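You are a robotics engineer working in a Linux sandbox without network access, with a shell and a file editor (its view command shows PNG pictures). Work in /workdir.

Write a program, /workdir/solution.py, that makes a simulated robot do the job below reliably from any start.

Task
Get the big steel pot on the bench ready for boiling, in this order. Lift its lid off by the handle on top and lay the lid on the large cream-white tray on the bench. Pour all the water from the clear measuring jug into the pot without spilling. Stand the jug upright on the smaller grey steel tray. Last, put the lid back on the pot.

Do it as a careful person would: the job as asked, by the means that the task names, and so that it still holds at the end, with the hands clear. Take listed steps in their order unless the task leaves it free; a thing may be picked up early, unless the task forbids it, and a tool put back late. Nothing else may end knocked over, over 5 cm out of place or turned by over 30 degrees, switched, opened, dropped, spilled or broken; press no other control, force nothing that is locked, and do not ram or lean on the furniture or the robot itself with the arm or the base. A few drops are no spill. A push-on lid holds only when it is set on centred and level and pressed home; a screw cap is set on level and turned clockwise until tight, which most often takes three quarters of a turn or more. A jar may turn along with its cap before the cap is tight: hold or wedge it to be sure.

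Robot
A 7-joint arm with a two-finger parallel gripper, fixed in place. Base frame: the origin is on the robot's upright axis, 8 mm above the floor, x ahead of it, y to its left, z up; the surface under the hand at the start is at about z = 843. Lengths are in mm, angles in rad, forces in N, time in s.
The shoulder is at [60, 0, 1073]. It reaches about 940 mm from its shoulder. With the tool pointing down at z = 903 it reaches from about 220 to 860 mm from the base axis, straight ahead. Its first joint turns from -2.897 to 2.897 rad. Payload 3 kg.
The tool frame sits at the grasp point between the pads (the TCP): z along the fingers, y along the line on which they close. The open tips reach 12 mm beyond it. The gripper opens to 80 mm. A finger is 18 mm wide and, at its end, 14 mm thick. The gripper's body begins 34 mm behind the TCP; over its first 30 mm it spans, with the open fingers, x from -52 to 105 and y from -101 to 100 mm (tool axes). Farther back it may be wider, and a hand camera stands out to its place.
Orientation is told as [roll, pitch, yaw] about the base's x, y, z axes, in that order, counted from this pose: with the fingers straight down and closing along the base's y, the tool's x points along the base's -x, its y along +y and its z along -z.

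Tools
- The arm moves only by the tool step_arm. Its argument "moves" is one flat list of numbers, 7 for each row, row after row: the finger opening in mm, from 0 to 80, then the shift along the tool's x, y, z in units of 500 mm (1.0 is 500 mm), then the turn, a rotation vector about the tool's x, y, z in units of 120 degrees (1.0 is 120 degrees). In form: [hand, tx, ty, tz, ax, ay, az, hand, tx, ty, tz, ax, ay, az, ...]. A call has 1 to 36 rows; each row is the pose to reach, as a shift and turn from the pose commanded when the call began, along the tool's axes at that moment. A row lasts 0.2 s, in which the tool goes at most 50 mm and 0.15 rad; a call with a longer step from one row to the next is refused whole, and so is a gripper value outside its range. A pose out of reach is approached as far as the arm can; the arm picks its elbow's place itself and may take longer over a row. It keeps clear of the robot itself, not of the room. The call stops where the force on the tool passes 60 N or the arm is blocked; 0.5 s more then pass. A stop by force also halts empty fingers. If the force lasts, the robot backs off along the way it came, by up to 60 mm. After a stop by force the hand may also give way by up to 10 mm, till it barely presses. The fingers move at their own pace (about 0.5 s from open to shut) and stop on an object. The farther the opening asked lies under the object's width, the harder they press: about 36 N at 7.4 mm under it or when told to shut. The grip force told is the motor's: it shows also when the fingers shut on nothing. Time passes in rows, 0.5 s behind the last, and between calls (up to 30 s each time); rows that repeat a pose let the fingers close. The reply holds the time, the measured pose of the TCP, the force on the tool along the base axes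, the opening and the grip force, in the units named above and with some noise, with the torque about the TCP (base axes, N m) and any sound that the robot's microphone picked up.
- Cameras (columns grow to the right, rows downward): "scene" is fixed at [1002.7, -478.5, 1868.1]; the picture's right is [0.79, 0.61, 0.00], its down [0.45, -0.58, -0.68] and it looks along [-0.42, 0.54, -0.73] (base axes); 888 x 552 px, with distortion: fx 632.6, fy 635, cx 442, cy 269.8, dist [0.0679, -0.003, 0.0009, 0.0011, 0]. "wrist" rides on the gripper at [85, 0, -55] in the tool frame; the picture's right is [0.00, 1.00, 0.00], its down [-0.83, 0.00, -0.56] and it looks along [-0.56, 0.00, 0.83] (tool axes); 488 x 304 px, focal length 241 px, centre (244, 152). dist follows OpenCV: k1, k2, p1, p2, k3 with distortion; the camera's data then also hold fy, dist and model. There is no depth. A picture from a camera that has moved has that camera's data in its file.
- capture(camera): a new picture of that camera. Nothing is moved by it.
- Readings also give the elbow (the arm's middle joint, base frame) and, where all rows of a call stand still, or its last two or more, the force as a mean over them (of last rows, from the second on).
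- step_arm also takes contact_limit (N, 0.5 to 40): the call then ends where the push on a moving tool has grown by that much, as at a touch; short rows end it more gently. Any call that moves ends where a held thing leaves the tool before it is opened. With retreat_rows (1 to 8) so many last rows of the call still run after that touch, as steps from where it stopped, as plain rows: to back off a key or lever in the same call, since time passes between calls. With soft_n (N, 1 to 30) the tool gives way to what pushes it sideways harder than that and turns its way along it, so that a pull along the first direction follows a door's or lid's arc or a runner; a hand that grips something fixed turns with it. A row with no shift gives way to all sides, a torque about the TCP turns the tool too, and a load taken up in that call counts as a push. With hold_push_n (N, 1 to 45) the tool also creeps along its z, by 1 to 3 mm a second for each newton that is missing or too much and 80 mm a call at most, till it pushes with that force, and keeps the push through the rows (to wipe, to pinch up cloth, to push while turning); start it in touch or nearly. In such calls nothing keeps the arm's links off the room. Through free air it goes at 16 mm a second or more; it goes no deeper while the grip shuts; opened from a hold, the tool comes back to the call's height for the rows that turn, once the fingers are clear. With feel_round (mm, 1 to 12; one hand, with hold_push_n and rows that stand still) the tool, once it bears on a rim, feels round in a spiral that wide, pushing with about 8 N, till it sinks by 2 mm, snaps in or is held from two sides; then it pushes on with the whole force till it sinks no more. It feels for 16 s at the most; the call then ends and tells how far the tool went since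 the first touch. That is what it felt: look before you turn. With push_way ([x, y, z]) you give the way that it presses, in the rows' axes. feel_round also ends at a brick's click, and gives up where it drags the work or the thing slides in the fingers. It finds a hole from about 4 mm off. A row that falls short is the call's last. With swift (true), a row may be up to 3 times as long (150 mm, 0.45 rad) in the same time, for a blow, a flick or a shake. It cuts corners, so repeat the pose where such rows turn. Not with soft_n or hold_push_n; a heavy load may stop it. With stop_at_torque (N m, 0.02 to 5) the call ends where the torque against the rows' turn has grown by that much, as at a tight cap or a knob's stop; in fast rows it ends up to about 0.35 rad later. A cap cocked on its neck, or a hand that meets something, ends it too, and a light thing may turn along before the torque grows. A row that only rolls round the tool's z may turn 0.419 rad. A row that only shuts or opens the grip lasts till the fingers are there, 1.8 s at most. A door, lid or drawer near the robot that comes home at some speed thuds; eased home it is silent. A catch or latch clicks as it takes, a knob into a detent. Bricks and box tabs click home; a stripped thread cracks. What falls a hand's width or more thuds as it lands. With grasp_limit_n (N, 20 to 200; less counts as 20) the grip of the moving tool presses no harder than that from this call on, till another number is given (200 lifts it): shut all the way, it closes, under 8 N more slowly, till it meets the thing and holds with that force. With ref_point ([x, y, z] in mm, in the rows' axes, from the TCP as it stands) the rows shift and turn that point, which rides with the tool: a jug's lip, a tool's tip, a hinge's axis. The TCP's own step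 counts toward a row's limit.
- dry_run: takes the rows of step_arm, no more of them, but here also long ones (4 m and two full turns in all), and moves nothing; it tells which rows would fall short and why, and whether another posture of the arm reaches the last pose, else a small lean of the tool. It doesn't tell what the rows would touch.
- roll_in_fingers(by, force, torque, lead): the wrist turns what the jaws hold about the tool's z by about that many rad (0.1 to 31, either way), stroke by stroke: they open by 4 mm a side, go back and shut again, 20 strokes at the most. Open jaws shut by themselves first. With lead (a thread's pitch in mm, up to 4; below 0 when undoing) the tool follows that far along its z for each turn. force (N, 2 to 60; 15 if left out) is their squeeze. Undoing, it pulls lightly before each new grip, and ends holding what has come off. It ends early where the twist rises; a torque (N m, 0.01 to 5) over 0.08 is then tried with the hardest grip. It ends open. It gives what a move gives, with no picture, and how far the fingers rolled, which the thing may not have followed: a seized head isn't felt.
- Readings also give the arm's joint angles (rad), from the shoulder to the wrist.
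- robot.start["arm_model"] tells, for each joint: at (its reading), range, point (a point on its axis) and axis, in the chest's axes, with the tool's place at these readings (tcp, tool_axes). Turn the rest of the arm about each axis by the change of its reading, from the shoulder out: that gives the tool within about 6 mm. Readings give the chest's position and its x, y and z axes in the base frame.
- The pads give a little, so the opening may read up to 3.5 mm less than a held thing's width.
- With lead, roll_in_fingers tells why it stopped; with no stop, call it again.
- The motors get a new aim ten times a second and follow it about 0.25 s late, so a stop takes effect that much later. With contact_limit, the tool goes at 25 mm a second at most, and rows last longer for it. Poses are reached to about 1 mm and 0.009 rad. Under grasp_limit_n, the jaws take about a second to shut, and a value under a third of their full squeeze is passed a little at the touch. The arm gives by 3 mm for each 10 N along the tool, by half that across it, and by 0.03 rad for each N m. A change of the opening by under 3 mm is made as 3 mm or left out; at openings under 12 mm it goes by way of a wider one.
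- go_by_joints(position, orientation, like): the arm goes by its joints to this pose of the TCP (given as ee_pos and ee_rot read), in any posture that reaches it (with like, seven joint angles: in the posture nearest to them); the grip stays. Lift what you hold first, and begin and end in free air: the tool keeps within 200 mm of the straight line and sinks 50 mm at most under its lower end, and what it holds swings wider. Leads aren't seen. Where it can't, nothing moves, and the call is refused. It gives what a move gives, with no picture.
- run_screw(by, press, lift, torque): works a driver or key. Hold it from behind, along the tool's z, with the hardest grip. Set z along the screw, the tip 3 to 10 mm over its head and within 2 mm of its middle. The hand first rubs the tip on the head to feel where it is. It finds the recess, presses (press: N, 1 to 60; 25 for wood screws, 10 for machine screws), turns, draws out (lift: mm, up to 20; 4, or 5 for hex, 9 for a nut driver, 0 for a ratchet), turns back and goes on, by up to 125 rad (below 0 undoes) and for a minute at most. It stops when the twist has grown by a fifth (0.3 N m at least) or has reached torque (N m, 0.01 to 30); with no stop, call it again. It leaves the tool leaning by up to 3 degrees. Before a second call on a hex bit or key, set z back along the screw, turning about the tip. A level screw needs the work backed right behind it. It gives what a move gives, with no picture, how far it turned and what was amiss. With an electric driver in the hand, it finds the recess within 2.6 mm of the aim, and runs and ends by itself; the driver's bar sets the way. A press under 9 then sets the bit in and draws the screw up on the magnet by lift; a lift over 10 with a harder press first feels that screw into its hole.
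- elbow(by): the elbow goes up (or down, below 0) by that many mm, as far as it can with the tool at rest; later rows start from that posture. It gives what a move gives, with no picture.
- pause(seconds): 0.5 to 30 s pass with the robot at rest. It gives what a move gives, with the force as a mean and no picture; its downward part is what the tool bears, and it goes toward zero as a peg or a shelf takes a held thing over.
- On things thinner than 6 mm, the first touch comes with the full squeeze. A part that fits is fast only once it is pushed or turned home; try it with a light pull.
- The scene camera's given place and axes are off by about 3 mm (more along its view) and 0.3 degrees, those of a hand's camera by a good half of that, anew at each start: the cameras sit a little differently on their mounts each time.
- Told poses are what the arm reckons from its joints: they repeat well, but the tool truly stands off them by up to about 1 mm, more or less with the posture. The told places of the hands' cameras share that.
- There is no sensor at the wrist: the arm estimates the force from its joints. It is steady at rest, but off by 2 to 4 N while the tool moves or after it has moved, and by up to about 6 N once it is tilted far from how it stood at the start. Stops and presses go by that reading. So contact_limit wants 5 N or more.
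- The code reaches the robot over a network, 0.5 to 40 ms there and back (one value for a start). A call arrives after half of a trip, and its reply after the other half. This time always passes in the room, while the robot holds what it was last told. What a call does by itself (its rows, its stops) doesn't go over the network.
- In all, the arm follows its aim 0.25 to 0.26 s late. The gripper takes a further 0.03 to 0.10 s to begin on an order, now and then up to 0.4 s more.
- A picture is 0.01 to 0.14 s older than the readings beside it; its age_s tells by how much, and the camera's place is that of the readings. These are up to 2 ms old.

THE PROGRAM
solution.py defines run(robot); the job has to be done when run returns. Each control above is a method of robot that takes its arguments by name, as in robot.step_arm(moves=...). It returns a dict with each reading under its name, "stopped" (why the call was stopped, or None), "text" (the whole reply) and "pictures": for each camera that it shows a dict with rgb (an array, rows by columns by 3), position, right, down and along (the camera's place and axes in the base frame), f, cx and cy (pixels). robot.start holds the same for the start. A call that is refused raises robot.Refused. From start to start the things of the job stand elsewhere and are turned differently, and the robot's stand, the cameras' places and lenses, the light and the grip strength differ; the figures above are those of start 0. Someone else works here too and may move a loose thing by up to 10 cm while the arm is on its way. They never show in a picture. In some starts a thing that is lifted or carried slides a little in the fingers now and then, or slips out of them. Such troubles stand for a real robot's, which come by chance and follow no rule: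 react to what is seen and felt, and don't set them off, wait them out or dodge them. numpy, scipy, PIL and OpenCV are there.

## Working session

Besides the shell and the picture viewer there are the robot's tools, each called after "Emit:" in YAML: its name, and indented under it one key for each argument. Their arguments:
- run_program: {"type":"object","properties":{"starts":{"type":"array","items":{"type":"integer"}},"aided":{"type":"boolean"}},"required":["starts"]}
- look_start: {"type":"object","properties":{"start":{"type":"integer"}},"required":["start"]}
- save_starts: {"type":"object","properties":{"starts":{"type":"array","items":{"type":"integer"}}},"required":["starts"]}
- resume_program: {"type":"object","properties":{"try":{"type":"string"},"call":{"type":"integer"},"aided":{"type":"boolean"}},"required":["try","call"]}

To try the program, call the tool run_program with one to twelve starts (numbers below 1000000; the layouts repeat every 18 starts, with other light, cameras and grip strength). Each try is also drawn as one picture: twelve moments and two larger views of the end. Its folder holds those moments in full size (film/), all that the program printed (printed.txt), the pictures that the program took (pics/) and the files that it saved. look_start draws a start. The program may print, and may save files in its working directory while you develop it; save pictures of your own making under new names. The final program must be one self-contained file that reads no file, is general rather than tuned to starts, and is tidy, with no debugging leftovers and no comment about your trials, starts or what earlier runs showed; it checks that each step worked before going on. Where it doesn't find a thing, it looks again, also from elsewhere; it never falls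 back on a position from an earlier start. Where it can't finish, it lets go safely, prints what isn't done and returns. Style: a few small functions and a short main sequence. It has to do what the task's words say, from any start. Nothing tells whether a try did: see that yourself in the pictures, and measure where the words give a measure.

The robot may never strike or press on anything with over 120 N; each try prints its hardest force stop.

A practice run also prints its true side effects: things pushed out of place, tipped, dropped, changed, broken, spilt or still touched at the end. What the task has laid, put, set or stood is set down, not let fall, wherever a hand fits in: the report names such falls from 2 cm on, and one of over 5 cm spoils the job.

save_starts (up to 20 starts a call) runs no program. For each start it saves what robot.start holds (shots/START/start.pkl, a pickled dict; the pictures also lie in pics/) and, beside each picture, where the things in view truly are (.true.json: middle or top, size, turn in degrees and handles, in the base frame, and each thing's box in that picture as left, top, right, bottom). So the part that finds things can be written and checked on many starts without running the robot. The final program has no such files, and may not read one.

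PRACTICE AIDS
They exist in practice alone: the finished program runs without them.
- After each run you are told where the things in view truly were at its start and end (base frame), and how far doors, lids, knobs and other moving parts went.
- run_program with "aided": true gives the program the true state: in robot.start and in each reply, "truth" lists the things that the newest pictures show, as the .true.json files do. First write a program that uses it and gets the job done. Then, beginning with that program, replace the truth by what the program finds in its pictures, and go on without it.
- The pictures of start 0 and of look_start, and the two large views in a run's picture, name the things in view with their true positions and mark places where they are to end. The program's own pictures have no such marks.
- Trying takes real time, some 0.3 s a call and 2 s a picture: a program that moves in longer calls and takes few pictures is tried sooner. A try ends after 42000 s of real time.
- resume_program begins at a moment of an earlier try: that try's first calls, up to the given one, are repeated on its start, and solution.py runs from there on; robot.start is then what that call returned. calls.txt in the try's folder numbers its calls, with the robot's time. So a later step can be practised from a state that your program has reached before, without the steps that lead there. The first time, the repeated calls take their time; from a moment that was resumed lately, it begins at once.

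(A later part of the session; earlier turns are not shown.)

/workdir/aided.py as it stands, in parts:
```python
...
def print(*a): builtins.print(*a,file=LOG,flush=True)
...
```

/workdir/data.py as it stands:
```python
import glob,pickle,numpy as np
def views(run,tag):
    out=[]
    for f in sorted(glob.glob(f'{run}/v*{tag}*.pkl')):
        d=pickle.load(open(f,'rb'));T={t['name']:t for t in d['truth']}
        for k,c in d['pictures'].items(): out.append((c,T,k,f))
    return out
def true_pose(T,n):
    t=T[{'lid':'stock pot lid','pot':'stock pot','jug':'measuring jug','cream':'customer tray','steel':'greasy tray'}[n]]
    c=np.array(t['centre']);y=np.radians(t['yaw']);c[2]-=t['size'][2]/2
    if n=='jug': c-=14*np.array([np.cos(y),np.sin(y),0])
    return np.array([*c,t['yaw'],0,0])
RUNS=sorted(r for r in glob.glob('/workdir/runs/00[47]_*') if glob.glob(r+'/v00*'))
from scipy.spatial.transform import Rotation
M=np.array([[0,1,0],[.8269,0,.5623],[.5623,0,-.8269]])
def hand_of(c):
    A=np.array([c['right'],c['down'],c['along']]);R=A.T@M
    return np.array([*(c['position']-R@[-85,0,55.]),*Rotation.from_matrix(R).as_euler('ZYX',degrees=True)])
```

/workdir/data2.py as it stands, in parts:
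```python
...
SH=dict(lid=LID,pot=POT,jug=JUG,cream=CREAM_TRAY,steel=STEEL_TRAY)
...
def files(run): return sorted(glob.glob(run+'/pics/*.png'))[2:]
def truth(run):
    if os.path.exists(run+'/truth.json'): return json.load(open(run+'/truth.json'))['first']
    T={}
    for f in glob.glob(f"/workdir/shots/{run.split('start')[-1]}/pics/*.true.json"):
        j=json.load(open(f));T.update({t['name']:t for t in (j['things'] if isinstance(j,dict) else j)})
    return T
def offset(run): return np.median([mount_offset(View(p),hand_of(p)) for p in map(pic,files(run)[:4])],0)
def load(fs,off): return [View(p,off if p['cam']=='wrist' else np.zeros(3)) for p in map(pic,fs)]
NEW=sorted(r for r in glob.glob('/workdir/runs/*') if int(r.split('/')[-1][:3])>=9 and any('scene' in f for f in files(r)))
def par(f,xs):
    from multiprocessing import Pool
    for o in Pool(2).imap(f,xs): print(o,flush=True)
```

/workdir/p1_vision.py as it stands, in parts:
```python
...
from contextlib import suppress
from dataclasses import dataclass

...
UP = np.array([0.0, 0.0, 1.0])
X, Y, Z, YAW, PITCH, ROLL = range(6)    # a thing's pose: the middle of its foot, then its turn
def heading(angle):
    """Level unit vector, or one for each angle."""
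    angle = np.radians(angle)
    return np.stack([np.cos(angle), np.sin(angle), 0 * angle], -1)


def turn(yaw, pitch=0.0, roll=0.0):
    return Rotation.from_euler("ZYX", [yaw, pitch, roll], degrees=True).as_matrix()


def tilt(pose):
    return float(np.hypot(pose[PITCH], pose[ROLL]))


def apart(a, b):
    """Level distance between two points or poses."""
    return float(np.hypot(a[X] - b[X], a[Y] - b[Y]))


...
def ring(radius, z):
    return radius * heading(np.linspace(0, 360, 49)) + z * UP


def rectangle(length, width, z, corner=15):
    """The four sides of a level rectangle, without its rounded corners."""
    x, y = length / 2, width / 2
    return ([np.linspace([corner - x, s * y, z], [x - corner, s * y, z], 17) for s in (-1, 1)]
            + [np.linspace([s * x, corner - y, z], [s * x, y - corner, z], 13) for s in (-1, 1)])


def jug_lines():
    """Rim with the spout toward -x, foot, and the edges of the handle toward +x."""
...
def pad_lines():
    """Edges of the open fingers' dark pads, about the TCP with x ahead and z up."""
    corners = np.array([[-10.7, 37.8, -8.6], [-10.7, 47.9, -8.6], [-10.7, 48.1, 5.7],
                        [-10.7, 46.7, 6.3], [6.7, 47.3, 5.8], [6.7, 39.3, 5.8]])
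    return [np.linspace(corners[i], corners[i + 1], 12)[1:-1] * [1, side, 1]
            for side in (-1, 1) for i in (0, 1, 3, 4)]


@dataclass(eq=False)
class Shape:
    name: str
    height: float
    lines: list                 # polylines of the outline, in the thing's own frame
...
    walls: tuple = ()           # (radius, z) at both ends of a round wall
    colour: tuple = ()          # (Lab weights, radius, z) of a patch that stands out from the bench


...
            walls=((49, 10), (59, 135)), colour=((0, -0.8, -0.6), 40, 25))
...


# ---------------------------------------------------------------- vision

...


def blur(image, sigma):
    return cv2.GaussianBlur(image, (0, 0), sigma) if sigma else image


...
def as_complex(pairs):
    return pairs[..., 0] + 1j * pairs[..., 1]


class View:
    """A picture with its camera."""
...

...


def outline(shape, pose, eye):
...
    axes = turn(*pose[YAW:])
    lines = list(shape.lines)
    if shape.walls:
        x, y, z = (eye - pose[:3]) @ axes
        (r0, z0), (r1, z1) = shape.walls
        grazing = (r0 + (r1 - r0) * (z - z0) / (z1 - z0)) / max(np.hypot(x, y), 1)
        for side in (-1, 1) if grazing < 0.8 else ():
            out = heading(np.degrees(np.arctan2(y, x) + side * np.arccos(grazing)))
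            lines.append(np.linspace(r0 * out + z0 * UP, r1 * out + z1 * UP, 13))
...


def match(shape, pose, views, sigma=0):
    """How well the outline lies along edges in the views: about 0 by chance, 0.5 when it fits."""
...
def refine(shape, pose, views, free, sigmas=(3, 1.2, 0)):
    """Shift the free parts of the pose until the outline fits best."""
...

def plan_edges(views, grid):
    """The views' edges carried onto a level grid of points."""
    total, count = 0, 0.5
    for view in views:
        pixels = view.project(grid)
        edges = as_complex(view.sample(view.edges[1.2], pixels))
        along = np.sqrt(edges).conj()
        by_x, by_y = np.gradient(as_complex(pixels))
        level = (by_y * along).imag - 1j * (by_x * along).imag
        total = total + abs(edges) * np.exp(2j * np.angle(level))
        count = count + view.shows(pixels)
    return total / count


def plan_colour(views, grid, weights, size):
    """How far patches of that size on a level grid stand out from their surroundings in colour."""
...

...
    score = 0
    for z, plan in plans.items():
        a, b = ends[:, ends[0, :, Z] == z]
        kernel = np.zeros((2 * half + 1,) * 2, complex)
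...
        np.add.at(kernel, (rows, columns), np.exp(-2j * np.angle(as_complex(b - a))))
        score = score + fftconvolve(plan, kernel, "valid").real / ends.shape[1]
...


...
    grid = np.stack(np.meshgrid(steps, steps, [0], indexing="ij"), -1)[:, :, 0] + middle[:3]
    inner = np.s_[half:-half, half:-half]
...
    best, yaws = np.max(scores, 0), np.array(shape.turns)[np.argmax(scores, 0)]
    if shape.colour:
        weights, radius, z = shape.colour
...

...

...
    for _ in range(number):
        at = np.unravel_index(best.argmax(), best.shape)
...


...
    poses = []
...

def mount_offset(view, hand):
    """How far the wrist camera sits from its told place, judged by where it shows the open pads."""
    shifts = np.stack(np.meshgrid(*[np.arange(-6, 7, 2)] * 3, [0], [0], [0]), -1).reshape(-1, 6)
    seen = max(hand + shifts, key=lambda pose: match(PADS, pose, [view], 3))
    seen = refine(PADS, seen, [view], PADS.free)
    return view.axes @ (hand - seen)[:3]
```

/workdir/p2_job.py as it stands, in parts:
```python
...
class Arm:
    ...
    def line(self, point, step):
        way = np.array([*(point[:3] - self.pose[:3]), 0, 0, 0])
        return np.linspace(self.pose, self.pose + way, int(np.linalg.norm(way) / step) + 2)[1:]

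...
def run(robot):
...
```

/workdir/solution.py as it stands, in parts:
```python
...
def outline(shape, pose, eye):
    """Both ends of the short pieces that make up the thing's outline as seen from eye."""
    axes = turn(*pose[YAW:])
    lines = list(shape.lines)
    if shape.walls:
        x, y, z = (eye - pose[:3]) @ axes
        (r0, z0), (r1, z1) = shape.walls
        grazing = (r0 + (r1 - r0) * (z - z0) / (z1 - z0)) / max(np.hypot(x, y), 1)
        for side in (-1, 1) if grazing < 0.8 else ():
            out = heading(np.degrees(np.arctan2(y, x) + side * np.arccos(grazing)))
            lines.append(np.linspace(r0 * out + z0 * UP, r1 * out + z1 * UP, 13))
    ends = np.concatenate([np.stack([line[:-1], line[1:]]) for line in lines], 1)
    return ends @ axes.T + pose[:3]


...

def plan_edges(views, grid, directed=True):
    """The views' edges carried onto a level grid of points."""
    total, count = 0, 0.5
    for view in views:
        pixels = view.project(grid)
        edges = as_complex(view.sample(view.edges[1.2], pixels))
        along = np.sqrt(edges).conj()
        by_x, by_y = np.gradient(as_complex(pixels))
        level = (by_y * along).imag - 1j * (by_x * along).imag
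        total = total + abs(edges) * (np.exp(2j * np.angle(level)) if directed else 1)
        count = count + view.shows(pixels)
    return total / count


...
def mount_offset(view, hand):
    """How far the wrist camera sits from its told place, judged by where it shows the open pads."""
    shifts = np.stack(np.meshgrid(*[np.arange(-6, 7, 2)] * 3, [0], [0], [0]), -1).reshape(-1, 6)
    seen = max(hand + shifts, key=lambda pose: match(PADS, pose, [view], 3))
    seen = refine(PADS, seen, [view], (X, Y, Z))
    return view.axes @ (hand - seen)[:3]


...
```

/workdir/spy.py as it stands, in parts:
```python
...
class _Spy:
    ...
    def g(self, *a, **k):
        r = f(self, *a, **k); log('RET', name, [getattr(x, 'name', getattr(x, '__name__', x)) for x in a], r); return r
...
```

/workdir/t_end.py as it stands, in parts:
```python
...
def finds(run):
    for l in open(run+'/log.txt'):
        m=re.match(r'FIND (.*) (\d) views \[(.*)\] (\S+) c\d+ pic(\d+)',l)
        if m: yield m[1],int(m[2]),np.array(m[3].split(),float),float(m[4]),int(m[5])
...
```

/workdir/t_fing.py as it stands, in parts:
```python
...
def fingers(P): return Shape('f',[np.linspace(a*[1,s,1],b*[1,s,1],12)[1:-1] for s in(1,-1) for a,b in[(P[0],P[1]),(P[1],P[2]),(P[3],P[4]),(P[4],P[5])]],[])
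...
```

```bash
cd /workdir && python3 - <<'E'
s=open('p1_vision.py').read()
def rep(a,b):
    global s
    assert s.count(a)==1,(s.count(a),a)
    s=s.replace(a,b)
a=s.index('@dataclass');b=s.index('# ---------------------------------------------------------------- vision')
s=s[:a]+'''@dataclass(eq=False)
class Shape:
    name: str
    height: float
    lines: list                 # polylines of the outline, in the thing's own frame
    least: float = 0            # the poorest match that counts as found
    free: tuple = (X, Y, Z)     # the parts of its pose that are measured
    coarse: list = None         # level polylines to search by, if not its outline
    turns: range = range(1)     # the turns at which it is searched for
    walls: tuple = ()           # (radius, z) at both ends of a round wall
    colour: tuple = ()          # (Lab weights, radius, z) of a patch that stands out from the bench


PADS = Shape("finger pads", 15, pad_lines())
LID = Shape("lid", 60, [ring(122, 10), ring(20, 52)], 0.52, (X, Y, Z, PITCH, ROLL))
POT = Shape("pot", 191, [ring(120.5, 191.5), ring(117, 183), ring(117, 4)[::2]], 0.48,
            coarse=[ring(119, 189), ring(117, 4)[::2]], walls=((117.5, 15), (118, 165)))
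COVERED_POT = Shape("pot", 191, [ring(117, 4)], 0.25, (X, Y), walls=POT.walls)
JUG = Shape("jug", 145, jug_lines(), 0.26, (X, Y, YAW), [ring(59.5, 144), ring(50, 40), ring(49, 4)],
            walls=((49, 10), (59, 135)), colour=((0, -0.8, -0.6), 40, 25))
CREAM_TRAY = Shape("cream tray", 20, rectangle(318, 238, 20), 0.62, (X, Y, Z, YAW), turns=range(0, 180, 3))
STEEL_TRAY = Shape("steel tray", 30, rectangle(238, 168, 30) + rectangle(219, 149, 5), 0.52,
                   (X, Y, Z, YAW), turns=range(0, 180, 4))


'''+s[b:]
rep("def plan_edges(views, grid, directed=True):","def plan_edges(views, grid):")
rep("abs(edges) * (np.exp(2j * np.angle(level)) if directed else 1)","abs(edges) * np.exp(2j * np.angle(level))")
rep('''def outline(shape, pose, eye):
    """Both ends of the short pieces that make up the thing's outline as seen from eye."""''','''def pieces(lines):
    """Both ends of each short piece of the polylines."""
    return np.concatenate([np.stack([line[:-1], line[1:]]) for line in lines], 1)


def outline(shape, pose, eye):
    """The pieces that make up the thing's outline as seen from eye."""''')
rep('''    ends = np.concatenate([np.stack([line[:-1], line[1:]]) for line in lines], 1)
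    return ends @ axes.T + pose[:3]''','''    return pieces(lines) @ axes.T + pose[:3]''')
a=s.index('def candidates');b=s.index('def mount_offset')
s=s[:a]+'''def plan_match(plans, ends, half):
    """How well level pieces lie along the plans' edges, with the thing's middle at each cell in turn."""
    score = 0
    for z, plan in plans.items():
        a, b = ends[:, ends[0, :, Z] == z]
        kernel = np.zeros((2 * half + 1,) * 2, complex)
        rows, columns, _ = (half - np.round((a + b) / 2 / CELL).astype(int)).T
        np.add.at(kernel, (rows, columns), np.exp(-2j * np.angle(as_complex(b - a))))
        score = score + fftconvolve(plan, kernel, "valid").real / ends.shape[1]
    return score


def candidates(shape, views, middle, span, taken=(), number=5):
    """The likeliest poses within span of middle and at its height, apart from places that are taken."""
    ends = pieces(shape.coarse or shape.lines)
    half = int(np.hypot(ends[..., X], ends[..., Y]).max() / CELL) + 2
    steps = np.arange(-(span // CELL) - half, span // CELL + half + 1) * CELL
    grid = np.stack(np.meshgrid(steps, steps, [0], indexing="ij"), -1)[:, :, 0] + middle[:3]
    inner = np.s_[half:-half, half:-half]
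    plans = {z: plan_edges(views, grid + z * UP) for z in set(ends[0, :, Z])}
    scores = [plan_match(plans, np.round(ends @ turn(yaw).T, 3), half) for yaw in shape.turns]
    best, yaws = np.max(scores, 0), np.array(shape.turns)[np.argmax(scores, 0)]
    if shape.colour:
        weights, radius, z = shape.colour
        best += 0.3 * plan_colour(views, grid + z * UP, weights, radius / CELL)[inner]

    def rule_out(place, radius):
        best[np.linalg.norm(grid[inner][..., :2] - place[:2], axis=2) < radius] = -1

    for place in taken:
        rule_out(place, 170)
    for _ in range(number):
        at = np.unravel_index(best.argmax(), best.shape)
        yield np.array([*grid[inner][at], yaws[at], 0, 0])
        rule_out(grid[inner][at], 25)


def find(shape, views, guesses):
    """The best pose that the guesses lead to, and how well it matches."""
    poses = []
    for pose in guesses:
        if shape is JUG:
            pose = refine(shape, pose, views, (X, Y), (3,))
            turned = [np.array([*pose[:3], yaw, 0, 0]) for yaw in range(0, 360, 3)]
            pose = max(turned, key=lambda p: match(shape, p, views, 1.2))
        poses.append(refine(shape, pose, views, shape.free if len(views) > 1 else (X, Y, YAW)))
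    scores = [match(shape, pose, views) for pose in poses]
    return poses[int(np.argmax(scores))], max(scores)


def find_near(shape, views, last):
    return find(shape, views, [last, *candidates(shape, views, last, 140)])


'''+s[b:]
rep('''def blur(image, sigma):''','''CELL = 4    # of the level grids on which things are searched for


def blur(image, sigma):''')
rep("refine(PADS, seen, [view], (X, Y, Z))","refine(PADS, seen, [view], PADS.free)")
open('p1_vision.py','w').write(s)
E
cat > t_all.py <<'E'
from data2 import *
from t_end import finds
def one(run):
    o=run[-8:];T=truth(run);F=list(finds(run));fs=files(run);off=offset(run);get=lambda f:load(fs[f[4]-f[1]:f[4]],off)
    vs=load(fs[:5],off);taken=[];t=time.time()
    for n in('cream','lid','steel','jug'):
        p,s=find(SH[n],vs,candidates(SH[n],vs,np.array([450,150,850+191*(n=='lid')]),720,taken));taken.append(p);o+=f' {n} {apart(p,true_pose(T,n)):.0f} {s:.2f}'
    o+=f' {time.time()-t:.0f}s'
    L=[f for f in F if f[:2]==('lid',2)];P=[f for f in F if f[:2]==('pot',2)][-1];pot=P[2]
    for f,tp in((L[0],true_pose(T,'lid')),(L[1],true_pose(T,'cream')+[0,0,13,0,0,0])):
        p,s=find_near(LID,get(f),f[2]+[3,3,2,0,0,0]);o+=f' |lid {apart(p,tp):.1f} z{p[2]-tp[2]:.1f} t{tilt(p):.1f} {s:.2f}'
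    o+=f' |open {find_near(LID,get(P),pot+[0,0,191,0,0,0])[1]:.2f} |pre'
    for f in [f for f in F if f[:2]==('lid',1)]:
        last=[g for g in L if g[4]<f[4]][-1][2];p,s=find_near(LID,get(f),last);o+=f' {apart(p,last):.0f}/{s:.2f}'
    if F[-1][0]=='lid':
        p,s=find_near(LID,get(F[-1]),pot+[0,0,184,0,0,0]);o+=f' |end {apart(p,pot):.1f} z{p[2]-pot[2]:.1f} t{tilt(p):.1f} {s:.2f}'
        p,s=find_near(COVERED_POT,get(F[-1]),pot+[12,-9,0,0,0,0]);o+=f' body {apart(p,pot):.1f} {s:.2f}'
    J=[f for f in F if f[:2]==('jug',2)][1];tp=true_pose(T,'steel');tp[2]+=4;tp[3]=np.degrees(np.arctan2(tp[1],tp[0]-60))+172
    p,s=find_near(JUG,get(J),tp);o+=f' |jug {apart(p,tp):.0f} {s:.2f}'
    return o
par(one,NEW)
E
time python3 t_all.py
```

```text
9_start0 cream 2 0.88 lid 2 0.50 steel 3 0.78 jug 1 0.43 7s |lid 0.9 z2.4 t0.8 0.77 |lid 0.5 z2.2 t1.6 0.68 |open 0.37 |pre 3/0.55 3/0.60 |end 0.5 z184.7 t0.3 0.67 body 1.1 0.46 |jug 3 0.44
9_start9 cream 1 0.94 lid 1 0.54 steel 3 0.58 jug 0 0.49 7s |lid 0.5 z2.2 t1.1 0.75 |lid 2.1 z1.1 t1.8 0.67 |open 0.48 |pre 2/0.57 7/0.56 |end 1.5 z182.7 t0.4 0.69 body 0.9 0.47 |jug 3 0.46
start100 cream 2 0.75 lid 2 0.37 steel 4 0.53 jug 3 0.37 7s |lid 1.9 z0.1 t0.3 0.77 |lid 1.7 z-0.0 t0.8 0.66 |open 0.35 |pre 1/0.52 |jug 6 0.44
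start102 cream 3 1.00 lid 1 0.44 steel 3 0.74 jug 1 0.40 7s |lid 0.4 z-1.7 t0.6 0.71 |lid 3.2 z-2.3 t2.5 0.64 |open 0.45 |pre 4/0.57 11/0.48 |end 1.4 z183.8 t0.2 0.61 body 0.8 0.46 |jug 3 0.47
start104 cream 0 0.76 lid 3 0.55 steel 2 0.66 jug 3 0.44 7s |lid 1.2 z-0.8 t0.4 0.83 |lid 0.8 z-0.6 t0.8 0.76 |open 0.29 |pre 3/0.48 5/0.59 |end 0.6 z186.8 t1.6 0.69 body 0.6 0.48 |jug 6 0.51
start106 cream 1 0.89 lid 2 0.51 steel 3 0.65 jug 2 0.39 7s |lid 0.9 z-1.1 t1.3 0.75 |lid 2.1 z-0.3 t1.3 0.62 |open 0.51 |pre 5/0.54 |jug 0 0.00
start107 cream 2 1.01 lid 2 0.48 steel 2 0.60 jug 3 0.54 7s |lid 1.3 z0.5 t0.2 0.74 |lid 3.2 z0.4 t0.4 0.71 |open 0.45 |pre 3/0.60 8/0.51 3/0.60 |end 1.5 z184.4 t0.1 0.71 body 0.4 0.50 |jug 4 0.48
start110 cream 1 0.78 lid 3 0.58 steel 2 0.63 jug 1 0.39 7s |lid 0.8 z1.0 t0.4 0.80 |lid 0.4 z1.1 t1.4 0.76 |open 0.42 |pre 2/0.64 5/0.54 |end 1.2 z184.1 t0.5 0.75 body 1.0 0.47 |jug 6 0.48
start113 cream 1 0.81 lid 5 0.50 steel 2 0.74 jug 1 0.48 7s |lid 0.1 z-0.6 t0.8 0.77 |lid 1.8 z-0.2 t1.2 0.69 |open 0.33 |pre 5/0.50 7/0.67 |end 2.1 z182.9 t0.9 0.59 body 4.3 0.31 |jug 2 0.39
start114 cream 0 0.79 lid 2 0.40 steel 2 0.61 jug 2 0.48 7s |lid 2.1 z-0.2 t3.0 0.81 |lid 5.3 z0.9 t1.5 0.77 |open 0.30 |pre 2/0.57 7/0.56 |end 0.3 z184.5 t0.6 0.74 body 0.3 0.46 |jug 7 0.49
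real	0m51.267s
user	1m33.368s
sys	0m5.872s
```

```bash
cd /workdir && python3 - <<'E'
s=open('p1_vision.py').read()
def rep(a,b):
    global s
    assert s.count(a)==1,(s.count(a),a)
    s=s.replace(a,b)
rep('''LID = Shape("lid", 60, [ring(122, 10), ring(20, 52)], 0.52, (X, Y, Z, PITCH, ROLL))''',
'''LID_KNOB = Shape("knob", 60, [ring(20, 52)[::2]])
LID = Shape("lid", 60, [ring(122, 10), *LID_KNOB.lines], 0.5, (X, Y, Z, PITCH, ROLL))''')
a=s.index('def find(');b=s.index('def mount_offset')
s=s[:a]+'''def find(shape, views, guesses, free):
    """The best pose that the guesses lead to, and how well it matches."""
    results = []
    for pose in guesses:
        if shape is JUG:
            pose = refine(shape, pose, views, (X, Y), (3,))
            turned = [np.array([*pose[:3], yaw, 0, 0]) for yaw in range(0, 360, 3)]
            pose = max(turned, key=lambda p: match(shape, p, views, 1.2))
        pose = refine(shape, pose, views, free)
        score = match(shape, pose, views)
        if shape is LID:    # only the knob tells the lid from the rim of the open pot
            score = min(score, 0.15 + 1.6 * match(LID_KNOB, pose, views))
        results.append((pose, score))
    return max(results, key=lambda result: result[1])


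def find_near(shape, views, last):
    """Find the thing near its last pose. From a single view, its height is taken as known."""
    free = [part for part in shape.free if len(views) > 1 or part in (X, Y, YAW)]
    return find(shape, views, [last, *candidates(shape, views, last, 140)], free)


'''+s[b:]
open('p1_vision.py','w').write(s)
t=open('t_all.py').read()
t=t.replace("720,taken));","720,taken),sorted({*SH[n].free,Z}));")
open('t_all.py','w').write(t)
E
time python3 t_all.py
```

```text
9_start0 cream 2 0.88 lid 2 0.58 steel 3 0.78 jug 1 0.57 7s |lid 1.1 z1.5 t0.4 0.82 |lid 0.6 z1.9 t1.3 0.74 |open 0.51 |pre 2/0.56 3/0.59 |end 0.6 z184.9 t0.3 0.73 body 1.1 0.46 |jug 3 0.44
9_start9 cream 1 0.94 lid 1 0.57 steel 3 0.58 jug 0 0.52 8s |lid 0.7 z0.6 t0.3 0.81 |lid 2.0 z1.0 t1.5 0.72 |open 0.55 |pre 2/0.60 2/0.38 |end 1.5 z183.4 t0.2 0.73 body 0.9 0.47 |jug 3 0.46
start100 cream 2 0.75 lid 2 0.42 steel 4 0.53 jug 3 0.41 8s |lid 1.7 z0.1 t0.2 0.84 |lid 1.2 z1.2 t1.2 0.68 |open 0.26 |pre 2/0.53 |jug 6 0.44
start102 cream 3 1.00 lid 1 0.51 steel 3 0.74 jug 1 0.47 7s |lid 0.1 z-1.2 t0.2 0.76 |lid 2.2 z-1.5 t0.7 0.66 |open 0.49 |pre 3/0.54 5/0.47 |end 1.2 z183.7 t0.1 0.65 body 0.8 0.46 |jug 3 0.47
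start104 cream 0 0.76 lid 3 0.62 steel 2 0.66 jug 3 0.44 8s |lid 1.3 z-0.6 t0.2 0.90 |lid 0.7 z-0.3 t0.8 0.84 |open 0.33 |pre 2/0.56 1/0.59 |end 0.3 z182.9 t0.9 0.75 body 0.6 0.48 |jug 6 0.51
start106 cream 1 0.89 lid 2 0.56 steel 3 0.65 jug 1 0.55 7s |lid 1.1 z-1.2 t1.6 0.83 |lid 2.2 z-0.5 t1.2 0.70 |open 0.58 |pre 4/0.59 |jug 0 0.00
start107 cream 2 1.01 lid 2 0.51 steel 2 0.60 jug 2 0.62 7s |lid 1.1 z0.4 t0.1 0.80 |lid 3.6 z0.4 t0.5 0.81 |open 0.52 |pre 2/0.63 2/0.52 2/0.52 |end 1.4 z184.3 t0.2 0.77 body 0.4 0.50 |jug 4 0.48
start110 cream 1 0.78 lid 3 0.58 steel 2 0.63 jug 1 0.45 7s |lid 0.8 z1.0 t0.3 0.85 |lid 0.3 z1.0 t1.2 0.83 |open 0.51 |pre 2/0.66 1/0.56 |end 1.2 z184.1 t0.5 0.83 body 1.0 0.47 |jug 6 0.48
start113 cream 1 0.81 lid 5 0.55 steel 2 0.74 jug 1 0.49 7s |lid 0.1 z-0.3 t0.8 0.83 |lid 0.9 z-0.8 t0.8 0.65 |open 0.30 |pre 1/0.48 6/0.60 |end 2.2 z182.5 t1.1 0.66 body 4.3 0.31 |jug 2 0.39
start114 cream 0 0.79 lid 2 0.41 steel 2 0.61 jug 2 0.48 8s |lid 1.9 z-0.2 t2.8 0.87 |lid 5.0 z1.4 t1.6 0.85 |open 0.32 |pre 1/0.56 2/0.62 |end 0.9 z183.4 t0.7 0.81 body 0.3 0.46 |jug 7 0.49
real	0m52.940s
user	1m37.251s
sys	0m5.417s
```

```bash
cd /workdir && python3 - <<'E'
s=open('p1_vision.py').read()
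def rep(a,b):
    global s
    assert s.count(a)==1,(s.count(a),a)
    s=s.replace(a,b)
a=s.index('def find_near(');b=s.index('def mount_offset')
s=s[:a]+s[b:]
rep("*LID_KNOB.lines], 0.5,","*LID_KNOB.lines], 0.54,")
rep('''    """The likeliest poses within span of middle and at its height, apart from places that are taken."""
''','''    """The pose middle, and the likeliest ones within span of it that aren't at a place already taken."""
    yield middle
''')
open('p1_vision.py','w').write(s)
E
cat > p2_job.py <<'E'


# ---------------------------------------------------------------- arm

SHOULDER = np.array([60.0, 0.0, 0.0])       # a point on the first joint's axis
FINGERS_DOWN = np.diag([-1.0, 1.0, -1.0])   # the tool's axes when the hand is not turned
OPEN, SHUT = 80, 0
TOUCH = 6                                   # N


class Setback(Exception):
    """A step did not go as planned, but may be tried again."""


class NotFound(Exception):
    """A thing could not be seen from anywhere."""


def bearing(point):
    return np.degrees(np.arctan2(point[Y], point[X] - SHOULDER[X]))


def twist(point, yaw):
    """The hand's turn against the arm, within the range of the wrist."""
    return (yaw - bearing(point) + 135) % 360 - 135


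def hand_at(point, yaw, lean):
    """Pose of the hand, with the fingers leaning from straight down toward yaw."""
    return np.array([*point[:3], yaw, -lean, 0.0])


def raised(pose, z):
    return np.array([pose[X], pose[Y], z, *pose[YAW:]])


def around(angle, radius, z):
    return SHOULDER + radius * heading(angle) + z * UP


def to_polar(pose):
    return np.array([bearing(pose), apart(pose, SHOULDER), pose[Z], twist(pose, pose[YAW]), *pose[PITCH:]])


def from_polar(angle, radius, z, twisted, pitch, roll):
    return np.array([*around(angle, radius, z), angle + twisted, pitch, roll])


class Arm:
    def __init__(self, robot):
        self.robot, self.reading = robot, robot.start
        self.opening = OPEN
        self.camera_offsets = []

    @property
    def pose(self):
        return np.array([*self.reading["ee_pos"], *np.degrees(self.reading["ee_rot"][::-1])])

    def follow(self, poses, **options):
        """Go through the poses, one to a row. Tells whether the hand got to the last one."""
        start = self.pose
        for first in range(0, len(poses), 36):
            rows, axes, moves = poses[first:first + 36], turn(*start[YAW:]) @ FINGERS_DOWN, []
            for pose in rows:
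                turned = Rotation.from_matrix(axes.T @ turn(*pose[YAW:]) @ FINGERS_DOWN).as_rotvec()
                moves += [self.opening, *(pose - start)[:3] @ axes / 500, *np.degrees(turned) / 120]
            try:
                self.reading = self.robot.step_arm(moves=[float(value) for value in moves], **options)
            except self.robot.Refused as refusal:
                raise Setback(f"a move was refused: {refusal}") from None
            start = rows[-1]
            if self.reading["stopped"] or np.linalg.norm((self.pose - start)[:3]) > 12:
                return False
        return True

    def travel(self, poses):
        """Go through the poses in free air."""
        if not self.follow(poses):
            raise Setback(self.reading["stopped"] or "the hand fell short of its aim")

    def line(self, point, step):
        way = np.array([*(point[:3] - self.pose[:3]), 0, 0, 0])
        return np.linspace(self.pose, self.pose + way, int(np.linalg.norm(way) / step) + 2)[1:]

    def rise(self, z, step=40):
        if self.pose[Z] < z - 5:
            self.travel(self.line(raised(self.pose, z), step))

    def feel(self, point):
        """Creep toward the point. Tells whether the hand was held up on the way."""
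        return not self.follow(self.line(point, 4), contact_limit=TOUCH)

    def swing(self, goal, pace=1.0):
        """Go to the pose on an arc about the robot, starting and stopping softly."""
        a, b = to_polar(self.pose), to_polar(goal)
        angle, radius, z, twisted, pitch, roll = b - a
        length = np.linalg.norm([np.radians(angle) * max(a[1], b[1]), radius, z])
        rows = max(length / 27, np.linalg.norm([angle + twisted, pitch, roll]) / 4.7) / pace
        calls = int(rows / 36) + 1
        t = np.linspace(0, 1, int(rows / calls) + 2)[1:]
        for call in range(calls):
            self.travel([from_polar(*a + (b - a) * part) for part in (call + t * t * (3 - 2 * t)) / calls])

    def grip(self, opening):
        self.opening = opening
        self.follow([self.pose] * 2)

    def unwind(self):
        """Bring the elbow back over the arm if it has drifted aside and there is room for it."""
        joints = self.reading["joint angles"]
        if abs(joints[2]) > 0.5:
            angle, twisted = np.radians(to_polar(self.pose)[[0, 3]]).tolist()
            with suppress(self.robot.Refused):
                self.reading = self.robot.go_by_joints(
                    position=self.reading["ee_pos"], orientation=self.reading["ee_rot"],
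                    like=[angle, 0, 0, joints[3], 0, joints[5], -twisted])

    def view(self, camera="wrist"):
        """Take a picture. The first few of the open hand also serve to calibrate its camera."""
        picture = self.robot.capture(camera=camera)["pictures"][camera]
        if camera == "scene":
            return View(picture)
        if self.opening == OPEN and len(self.camera_offsets) < 9:
            self.camera_offsets.append(mount_offset(View(picture), self.pose))
        return View(picture, np.median(self.camera_offsets, 0))


# ---------------------------------------------------------------- finding things

CLEAR = 280     # height over the bench at which the hand, empty or with the lid, passes over the things
RIM = 191       # height of the pot's rim
CAMERA = np.array([-85.0, 0.0, 55.0])       # the wrist camera, about the TCP with x ahead and z up
SIGHT = np.array([0.56, 0.0, -0.83])


class Bench:
    """Looks for the things and knows where they were last seen."""

    def __init__(self, arm):
        self.arm, self.places = arm, {}
        self.top = 850.0    # roughly; it is measured on the things that stand on it
        scene = arm.robot.start["pictures"]["scene"]
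        eye, along = np.array(scene["position"]), np.array(scene["along"])
        self.bearing = bearing(eye + along * (self.top - eye[Z]) / along[Z])
        self.survey_shifts = cycle((0, 12, -12))

    def stand_back(self, angle):
        """Take the empty hand to a place high over the bench's near edge."""
        self.arm.rise(self.top + CLEAR)
        self.arm.swing(hand_at(around(angle, 400, self.top + 450), angle, -15))

    def look_at(self, point, side):
        """A close view of the point, from one side of the arm."""
        hand = hand_at(point, bearing(point) + side, np.clip((apart(point, SHOULDER) - 590) / 8, -12, 15))
        camera, sight = turn(*hand[YAW:]) @ CAMERA, turn(*hand[YAW:]) @ SIGHT
        distance = max(320, (point[Z] - camera[Z] - self.top - CLEAR) / sight[Z])
        hand[:3] -= camera + distance * sight
        self.arm.rise(self.top + CLEAR)
        self.arm.swing(hand)
        return self.arm.view()

    def guesses(self, shape, views, middle, span):
        """Where the thing may be. The lid may lie high or low; the trays never share a place."""
        taken = [self.places[CREAM_TRAY]] if shape is STEEL_TRAY else []
        for level in (RIM, 10) if shape is LID else (0,):
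            yield from candidates(shape, views, raised(middle, self.top + level), span, taken)

    def survey(self, *shapes):
        """Search the whole bench for these things, each time from other places."""
        views = []
        for angle in self.bearing + next(self.survey_shifts) + np.array([-48, -15, 18, 51]):
            self.stand_back(angle)
            views.append(self.arm.view())
        views.append(self.arm.view("scene"))
        middle = np.array([*around(self.bearing, 450, 0), 0, 0, 0])
        for shape in shapes:
            guesses = self.guesses(shape, views, middle, 720)
            self.places[shape], _ = find(shape, views, guesses, sorted({*shape.free, Z}))

    def locate(self, shape):
        """Measure the thing from close by; search the bench if it isn't near its last place."""
        for looks_left in reversed(range(4)):
            last = self.places[shape]
            if 200 < apart(last, SHOULDER) < 950:
                sides = (-42, 42) if twist(self.arm.pose, self.arm.pose[YAW]) < 0 else (42, -42)
                views = [self.look_at(last[:3] + shape.height / 2 * UP, side) for side in sides]
                pose, score = find(shape, views, self.guesses(shape, views, last, 140), shape.free)
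                if score >= shape.least:
                    self.places[shape] = pose
                    if np.linalg.norm((pose - last)[:3]) < 60 or not looks_left:
                        return pose
                    continue
            if looks_left:
                self.survey(shape)
        raise NotFound(f"the {shape.name} was not found")

    def glance(self, shape, camera):
        """Where one more picture shows the thing, near its last place; None if it doesn't show it."""
        last, views = self.places[shape], [self.arm.view(camera)]
        free = [part for part in shape.free if part in (X, Y, YAW)]
        stayed = find(shape, views, [last], free)
        moved = find(shape, views, candidates(shape, views, last, 120), free)
        pose, score = moved if moved[1] > max(shape.least, 1.4 * stayed[1]) else stayed
        return pose if score > 0.5 * shape.least else None

    def has_moved(self, shape, camera):
        """Check on a thing while the hand is full, and note its new place if it has one."""
        seen = self.glance(shape, camera)
        if seen is None or apart(seen, self.places[shape]) < 20:
            return False
        self.places[shape] = seen
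        return True


# ---------------------------------------------------------------- the job

KNOB = np.array([0.0, 0.0, 54.0])           # where the lid is held
HANDLE = np.array([66.5, 0.0, 136.0])       # where the jug is held
LIP = np.array([-72.5, 0.0, 145.0])         # the tip of its spout
TOE = np.array([-48.5, 0.0, 0.0])           # the edge of its foot under the spout
WIDTH = {LID: 40.3, JUG: 21.8}              # finger gap on the knob and on the handle
REST = {CREAM_TRAY: 13, STEEL_TRAY: 4, POT: 184}    # how high the lid or the jug comes to rest on these
JUG_CARRY = 362     # height of the hand at which the jug passes over the pot
LID_LEAN = 25       # keeps the wrist clear of the shelf over the pot
JUG_LEAN = 12       # lets the fingertips brace the jug's wall
READY, EMPTY = 25, 111                      # how far the jug is tipped before and at the end of pouring


class Job:
    def __init__(self, robot):
        self.arm = Arm(robot)
        self.bench = Bench(self.arm)
        self.held = self.taken_at = None
        self.backhand = False   # whether the hand faces away from the held jug's spout

    def find_things(self):
        bench = self.bench
        bench.survey(CREAM_TRAY, STEEL_TRAY, LID, JUG)
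        bench.top = bench.locate(CREAM_TRAY)[Z]
        bench.locate(STEEL_TRAY)
        self.face(LID)
        bench.places[POT] = np.array([*bench.locate(LID)[:2], bench.top, 0, 0, 0])

    # Taking and setting down

    def face(self, shape):
        self.bench.stand_back(bearing(self.bench.places[shape]))
        self.arm.unwind()

    def resting_on(self, shape, yaw=0.0):
        return np.array([*self.bench.places[shape][:3] + REST[shape] * UP, yaw, 0, 0])

    def holding(self):
        return self.held is not None and 10 < self.arm.reading["finger_gap"] < 60

    def check_hold(self):
        if not self.holding():
            raise Setback(f"the {self.held.name} slipped out of the fingers")

    def take(self, shape, hand, approach, carry):
        """Come along approach to the hand pose, grip the thing and lift it to the carrying height."""
        arm, bench = self.arm, self.bench
        arm.swing(hand - [*approach, 0, 0, 0])
        seen = bench.glance(shape, "wrist")
        if seen is None or apart(seen, bench.places[shape]) > 13:
            raise Setback(f"the {shape.name} is not seen where it was")
        if arm.feel(hand):
            raise Setback(f"the hand met something on its way to the {shape.name}")
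        arm.grip(SHUT)
        if abs(arm.reading["finger_gap"] - WIDTH[shape]) > 3:
            raise Setback(f"the fingers missed the {shape.name}'s handle")
        self.held, self.taken_at = shape, hand
        arm.rise(bench.top + carry, step=6.5)
        self.check_hold()

    def set_down(self, hand, place):
        """Lower the held thing from above the hand pose until it rests in its place, and let go."""
        arm = self.arm
        arm.swing(hand + [0, 0, 25, 0, 0, 0], 0.6)
        rests = arm.feel(hand[:3] - 20 * UP)
        self.check_hold()
        if not rests:
            raise Setback(f"the {self.held.name} found nothing to rest on")
        arm.grip(OPEN)
        self.bench.places[self.held], self.held = place, None

    def let_go(self):
        """Put whatever is held back where it was taken from, and lift the open hand clear."""
        arm, bench = self.arm, self.bench
        if self.holding():
            carry = bench.top + (JUG_CARRY if self.held is JUG else CLEAR)
            with suppress(Setback):
                arm.rise(carry, step=15)
                arm.swing(raised(self.taken_at, carry), 0.6)
            arm.feel(raised(arm.pose, bench.top + 40))
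        if self.held is not None:
            bench.places[self.held][:2], self.held = arm.pose[:2], None
        arm.grip(OPEN)
        arm.rise(bench.top + CLEAR + 20)

    # The lid

    def lid_hand(self, lid):
        """The hand on the knob of a lid in that pose; low down it comes from the side, for elbow room."""
        axes = turn(*lid[YAW:]) if tilt(lid) > 2.2 else np.eye(3)
        yaw = bearing(lid) + (50 if lid[Z] < self.bench.top + RIM / 2 else 0)
        angles = Rotation.from_matrix(axes @ turn(yaw, -LID_LEAN)).as_euler("ZYX", degrees=True)
        return np.array([*lid[:3] + axes @ KNOB, *angles])

    def move_lid(self, onto):
        """Carry the lid onto the middle of a thing. Returns the pose in which it is seen afterwards."""
        arm, bench = self.arm, self.bench
        hand = self.lid_hand(bench.locate(LID))
        self.take(LID, hand, turn(*hand[YAW:]) @ (-70 * UP), CLEAR)
        hand = self.lid_hand(self.resting_on(onto))
        arm.swing(raised(hand, bench.top + CLEAR), 0.8)
        if bench.has_moved(onto, "scene"):
            hand = self.lid_hand(self.resting_on(onto))
            arm.swing(raised(hand, bench.top + CLEAR), 0.8)
        self.set_down(hand, self.resting_on(onto))
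        arm.travel(arm.line(hand[:3] + turn(*hand[YAW:]) @ (70 * UP), 30))
        return bench.locate(LID)

    def lay_lid_on_tray(self):
        lid = self.move_lid(CREAM_TRAY)
        if apart(lid, self.bench.locate(CREAM_TRAY)) > 25 or tilt(lid) > 6:
            raise Setback("the lid does not lie flat on the cream tray")

    def cover_pot(self):
        bench = self.bench
        self.face(POT)
        shape = COVERED_POT if bench.places[LID][Z] > bench.top + RIM / 2 else POT
        bench.places[shape] = bench.places[POT]
        pot = bench.places[POT] = bench.locate(shape)
        lid = self.move_lid(POT)
        if apart(lid, pot) > 6 or tilt(lid) > 1.7:
            raise Setback("the lid does not sit level in the pot")

    # The jug

    def jug_hand(self, point, yaw, tipped=0.0):
        """The hand at that point, for a jug with its handle toward yaw and tipped toward its spout."""
        if self.backhand:
            return hand_at(point, yaw, tipped - JUG_LEAN)
        return hand_at(point, yaw + 180, JUG_LEAN - tipped)

    def take_jug(self):
        jug = self.bench.locate(JUG)
        point = jug[:3] + turn(jug[YAW]) @ HANDLE
        self.backhand = not -100 < twist(point, jug[YAW] + 180) < 135
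        self.take(JUG, self.jug_hand(point, jug[YAW]), -110 * UP, JUG_CARRY)

    def carry_jug(self, angle, radius, yaw):
        """Carry the jug upright to a free place. Returns how far it is seen to sag in the fingers."""
        self.arm.swing(self.jug_hand(around(angle, radius, self.bench.top + JUG_CARRY), yaw), 0.75)
        self.check_hold()
        point, views = self.arm.pose[:3], [self.arm.view()]
        poses = [np.array([*point - turn(yaw, -sag) @ HANDLE, yaw, -sag, 0]) for sag in range(18)]
        return int(np.argmax([match(JUG, pose, views, 1.2) for pose in poses]))

    def pouring_path(self, yaw, sag):
        """Hand poses that tip the jug with its lip low over the pot and its body clear of the rim."""
        pot, path = self.bench.places[POT], []
        for tipped in range(READY, EMPTY + sag + 1):
            axes = turn(yaw, -tipped)
            height = RIM + 18 + max(4, (axes @ (LIP - TOE))[Z])
            short = np.interp(tipped, [READY, 42, 60], [135, 80, 45])   # out from under the shelf
            lip = pot[:3] - short * heading(bearing(pot)) + height * UP
            path.append(self.jug_hand(lip + axes @ (HANDLE - LIP), yaw, tipped - sag))
        return path

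    def pour(self):
        arm, bench = self.arm, self.bench
        self.face(POT)
        pot = bench.locate(POT)
        bench.top, yaw = pot[Z], bearing(pot) + 70
        self.take_jug()
        beside = bearing(self.pouring_path(yaw, 0)[0])
        sag = self.carry_jug(beside, 480, yaw)
        upright = arm.pose
        arm.swing(self.pouring_path(yaw, sag)[0], 0.55)
        if bench.has_moved(POT, "scene"):
            arm.swing(self.pouring_path(yaw, sag)[0], 0.55)
        path = self.pouring_path(yaw, sag)
        drained = arm.follow(path + [path[-1]] * 10)
        reached = int(np.argmin([np.linalg.norm((pose - arm.pose)[:3]) for pose in path]))
        arm.travel(path[reached:0:-5] + [path[0]])
        arm.swing(upright)
        if not drained:
            raise Setback("the jug was not tipped far enough to empty it")

    def stand_jug_on_tray(self):
        arm, bench = self.arm, self.bench
        if self.held is None:
            self.take_jug()
        angle = bearing(bench.places[STEEL_TRAY])
        yaw = angle + (165 if self.backhand else 180)
        sag = self.carry_jug(angle, 550, yaw)

        def hand(height):
            point = self.resting_on(STEEL_TRAY)[:3] + turn(yaw) @ HANDLE + height * UP
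            return self.jug_hand(point, yaw, -sag)

        arm.swing(hand(80))
        if bench.has_moved(STEEL_TRAY, "wrist"):
            arm.swing(hand(80))
        self.set_down(hand(0), self.resting_on(STEEL_TRAY, yaw))
        jug, tray = bench.locate(JUG), bench.places[STEEL_TRAY]
        if any(abs((jug - tray)[:3] @ turn(tray[YAW]))[:2] > (62, 28)):
            raise Setback("the jug does not stand on the steel tray")

    def attempt(self, step, tries=5):
        """Do a step; after a setback let go safely and begin it anew. Tells whether it got done."""
        for _ in range(tries):
            try:
                step()
                return True
            except (Setback, NotFound) as trouble:
                print(f"Setback: {trouble}")
                with suppress(Setback):
                    self.let_go()
                if isinstance(trouble, NotFound):
                    break
        return False


def run(robot):
    job = Job(robot)
    steps = [("find the things", job.find_things),
             ("lay the lid on the cream tray", job.lay_lid_on_tray),
             ("pour the water into the pot", job.pour),
             ("stand the jug on the steel tray", job.stand_jug_on_tray),
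             ("put the lid back on the pot", job.cover_pot)]
    while steps and job.attempt(steps[0][1]):
        steps.pop(0)
    with suppress(Setback):
        job.bench.stand_back(bearing(job.arm.pose))
    print("Not done: " + "; ".join(name for name, _ in steps) if steps else "Done.")
E
cat > spy.py <<'E'


# ---- development logging (not part of the final program)
import time as _time, json as _json
np.set_printoptions(precision=1, suppress=True, linewidth=200)
_LOG = None; _T0 = _time.time()
_NAMES = {'lid': 'stock pot lid', 'pot': 'stock pot', 'jug': 'measuring jug', 'cream tray': 'customer tray', 'steel tray': 'greasy tray'}
def log(*a):
    global _LOG
    _LOG = _LOG or open('log.txt', 'w'); print(*a, file=_LOG, flush=True)
class _Out(BaseException): pass
class _Spy:
    n = 0; pics = 0; t = 0; T = {}; first = {}
    def __init__(s, r): s.r = r; s.start = r.start; s.Refused = r.Refused; s.note(r.start)
    def note(s, o):
        for t in o.get('truth', []):
            n = t['name']
            if n in _NAMES.values():
                if n in _Spy.T:
                    d = np.array(t['centre']) - _Spy.T[n]['centre']
                    if np.linalg.norm(d) > 8 and (o.get('finger_gap', 0) > 55 or 'tray' in n or n == 'stock pot'): log('MOVED', n, d, _Spy.t)
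                _Spy.T[n] = t; _Spy.first.setdefault(n, t)
    def __getattr__(s, name):
        def f(**k):
            if _time.time() - _T0 > WALL: raise _Out()
            o = getattr(s.r, name)(**k); _Spy.n += 1; s.note(o)
            if name == 'capture': _Spy.pics += 1
            else:
                _Spy.t = o['time']
                log(f" c{_Spy.n} {name[:4]} t{o['time']} w{_time.time() - _T0:.0f}", o['ee_pos'], np.degrees(o['ee_rot']), 'F', o['contact_force'], 'gap', o['finger_gap'], 'q', np.array(o['joint angles']), (o['stopped'] or '')[:70], o.get('heard', ''))
            return o
        return f
def _true(shape):
    t = _Spy.T.get(_NAMES[shape.name])
    if not t: return None
    c = np.array(t['centre']); c[2] -= t['size'][2] / 2
    if shape is JUG: c -= 14 * heading(t['yaw'])
    return np.array([*c, t['yaw'], t['tilt'], 0])
_find = find
def find(shape, views, guesses, free):
    p, s = _find(shape, views, guesses, free); t = _true(shape)
    log('FIND', shape.name, len(views), 'views', p, f'{s:.2f} c{_Spy.n} pic{_Spy.pics}', '' if t is None else f'err {apart(p, t):.1f} {p[2] - t[2]:.1f} truetilt {t[4]}'); return p, s
def _wrap(cls, name):
    f = getattr(cls, name)
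    def g(self, *a, **k):
        r = f(self, *a, **k); log('RET', name, [getattr(x, 'name', getattr(x, '__name__', '')) for x in a], r, _Spy.T.get('measuring jug', {}).get('tilt', '') if name == 'carry_jug' else ''); return r
    setattr(cls, name, g)
_wrap(Bench, 'has_moved'); _wrap(Job, 'carry_jug'); _wrap(Job, 'attempt')
_run = run
def run(robot):
    try: _run(_Spy(robot))
    except _Out: print('cut off by the wall-clock guard')
    if _Spy.first: _json.dump(dict(first=_Spy.first, last=_Spy.T), open('truth.json', 'w'))
    print('time', _Spy.t, 'wall', round(_time.time() - _T0))
E
cat > dry.py <<'E'
WALL = 1500
_pp = Job.pouring_path
Job.pouring_path = lambda self, yaw, sag: _pp(self, yaw, sag)[:4]    # rehearsal: no water is poured
E
cat p1_vision.py p2_job.py spy.py dry.py > solution.py && python3 -c "import solution"
```

```text
(no output)
```

Emit:
run_program:
  starts: [101,106,121]
  aided: true

```text
start 101: the program crashed; ended at 0 s after 0 calls; force stops 0; side effects: none; picture: runs/012_start101/film.png
truly, at the start (base frame, mm): stock pot lid middle [576.0, 415.0, 1072.0], turned -49.0 degrees; customer tray middle [230.0, 479.0, 861.0], turned 56.0 degrees; measuring jug middle [412.0, 143.0, 923.0], turned 130.0 degrees; stock pot middle [654.0, 395.0, 947.0], turned -153.0 degrees; greasy tray middle [797.0, -53.0, 866.0], turned -149.0 degrees
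truly, at the end (base frame, mm): stock pot lid middle [576.0, 415.0, 1072.0], turned -49.0 degrees; customer tray middle [230.0, 479.0, 861.0], turned 56.0 degrees; measuring jug middle [412.0, 143.0, 923.0], turned 130.0 degrees; stock pot middle [654.0, 395.0, 947.0], turned -153.0 degrees; greasy tray middle [797.0, -53.0, 866.0], turned -149.0 degrees
Traceback (most recent call last):
  File "solution.py", line 764, in run
    try: _run(_Spy(robot))
         ~~~~^^^^^^^^^^^^^
  File "solution.py", line 703, in run
    job = Job(robot)
  File "solution.py", line 507, in __init__
    self.bench = Bench(self.arm)
                 ~~~~~^^^^^^^^^^
  File "solution.py", line 420, in __init__
    self.survey_shifts = cycle((0, 12, -12))
                         ^^^^^
NameError: name 'cycle' is not defined

start 106: the program crashed; ended at 0 s after 0 calls; force stops 0; side effects: none; picture: runs/012_start106/film.png
truly, at the start (base frame, mm): stock pot lid middle [529.0, 353.0, 1062.0], turned -45.0 degrees; customer tray middle [215.0, 427.0, 851.0], turned 138.0 degrees; measuring jug middle [498.0, -23.0, 913.0], turned -117.0 degrees; stock pot middle [622.0, 366.0, 936.0], turned -124.0 degrees; greasy tray middle [731.0, -143.0, 856.0], turned -142.0 degrees
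truly, at the end (base frame, mm): stock pot lid middle [529.0, 353.0, 1062.0], turned -45.0 degrees; customer tray middle [215.0, 427.0, 851.0], turned 138.0 degrees; measuring jug middle [498.0, -23.0, 913.0], turned -117.0 degrees; stock pot middle [622.0, 366.0, 936.0], turned -124.0 degrees; greasy tray middle [731.0, -143.0, 856.0], turned -142.0 degrees
Traceback (most recent call last):
  File "solution.py", line 764, in run
    try: _run(_Spy(robot))
         ~~~~^^^^^^^^^^^^^
  File "solution.py", line 703, in run
    job = Job(robot)
  File "solution.py", line 507, in __init__
    self.bench = Bench(self.arm)
                 ~~~~~^^^^^^^^^^
  File "solution.py", line 420, in __init__
    self.survey_shifts = cycle((0, 12, -12))
                         ^^^^^
NameError: name 'cycle' is not defined

start 121: the program crashed; ended at 0 s after 0 calls; force stops 0; side effects: none; picture: runs/012_start121/film.png
truly, at the start (base frame, mm): stock pot lid middle [471.0, 531.0, 1071.0], turned -38.0 degrees; customer tray middle [144.0, 554.0, 860.0], turned 151.0 degrees; measuring jug middle [449.0, 210.0, 922.0], turned -4.0 degrees; stock pot middle [559.0, 462.0, 946.0], turned 52.0 degrees; greasy tray middle [737.0, 61.0, 865.0], turned 153.0 degrees
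truly, at the end (base frame, mm): stock pot lid middle [471.0, 531.0, 1071.0], turned -38.0 degrees; customer tray middle [144.0, 554.0, 860.0], turned 151.0 degrees; measuring jug middle [449.0, 210.0, 922.0], turned -4.0 degrees; stock pot middle [559.0, 462.0, 946.0], turned 52.0 degrees; greasy tray middle [737.0, 61.0, 865.0], turned 153.0 degrees
Traceback (most recent call last):
  File "solution.py", line 764, in run
    try: _run(_Spy(robot))
         ~~~~^^^^^^^^^^^^^
  File "solution.py", line 703, in run
    job = Job(robot)
  File "solution.py", line 507, in __init__
    self.bench = Bench(self.arm)
                 ~~~~~^^^^^^^^^^
  File "solution.py", line 420, in __init__
    self.survey_shifts = cycle((0, 12, -12))
                         ^^^^^
NameError: name 'cycle' is not defined
```

```bash
cd /workdir; grep -E "^ c" runs/011_start101/log.txt | awk 'NR%5==0{printf "%s %s %s | ", $1,$3,$4}'
```

```text
grep: runs/011_start101/log.txt: No such file or directory
```

```bash
cd /workdir && sed -i 's/^from dataclasses import dataclass$/from dataclasses import dataclass\nfrom itertools import cycle/' p1_vision.py && cat > lint.py <<'E'
import ast,builtins,sys
src=open(sys.argv[1]).read();t=ast.parse(src);d=set(dir(builtins));u=set();attrs=set();defs=set()
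for n in ast.walk(t):
    if isinstance(n,(ast.FunctionDef,ast.ClassDef)): d.add(n.name);defs.add(n.name)
    elif isinstance(n,ast.arg): d.add(n.arg)
    elif isinstance(n,ast.alias): d.add(n.asname or n.name);defs.add(n.asname or n.name)
    elif isinstance(n,ast.ExceptHandler): d.add(n.name)
    elif isinstance(n,ast.Attribute): attrs.add(n.attr)
    elif isinstance(n,ast.Name):
        if isinstance(n.ctx,ast.Load): u.add(n.id)
        else: d.add(n.id);defs.add(n.id)
print('undefined',u-d,'unused',defs-u-attrs,'longest',max(map(len,src.splitlines())),'lines',len(src.splitlines()))
E
cat p1_vision.py p2_job.py > final.py; python3 lint.py final.py; cat final.py spy.py dry.py > solution.py
```

```text
undefined set() unused {'__init__', 'run', '_'} longest 107 lines 714
```

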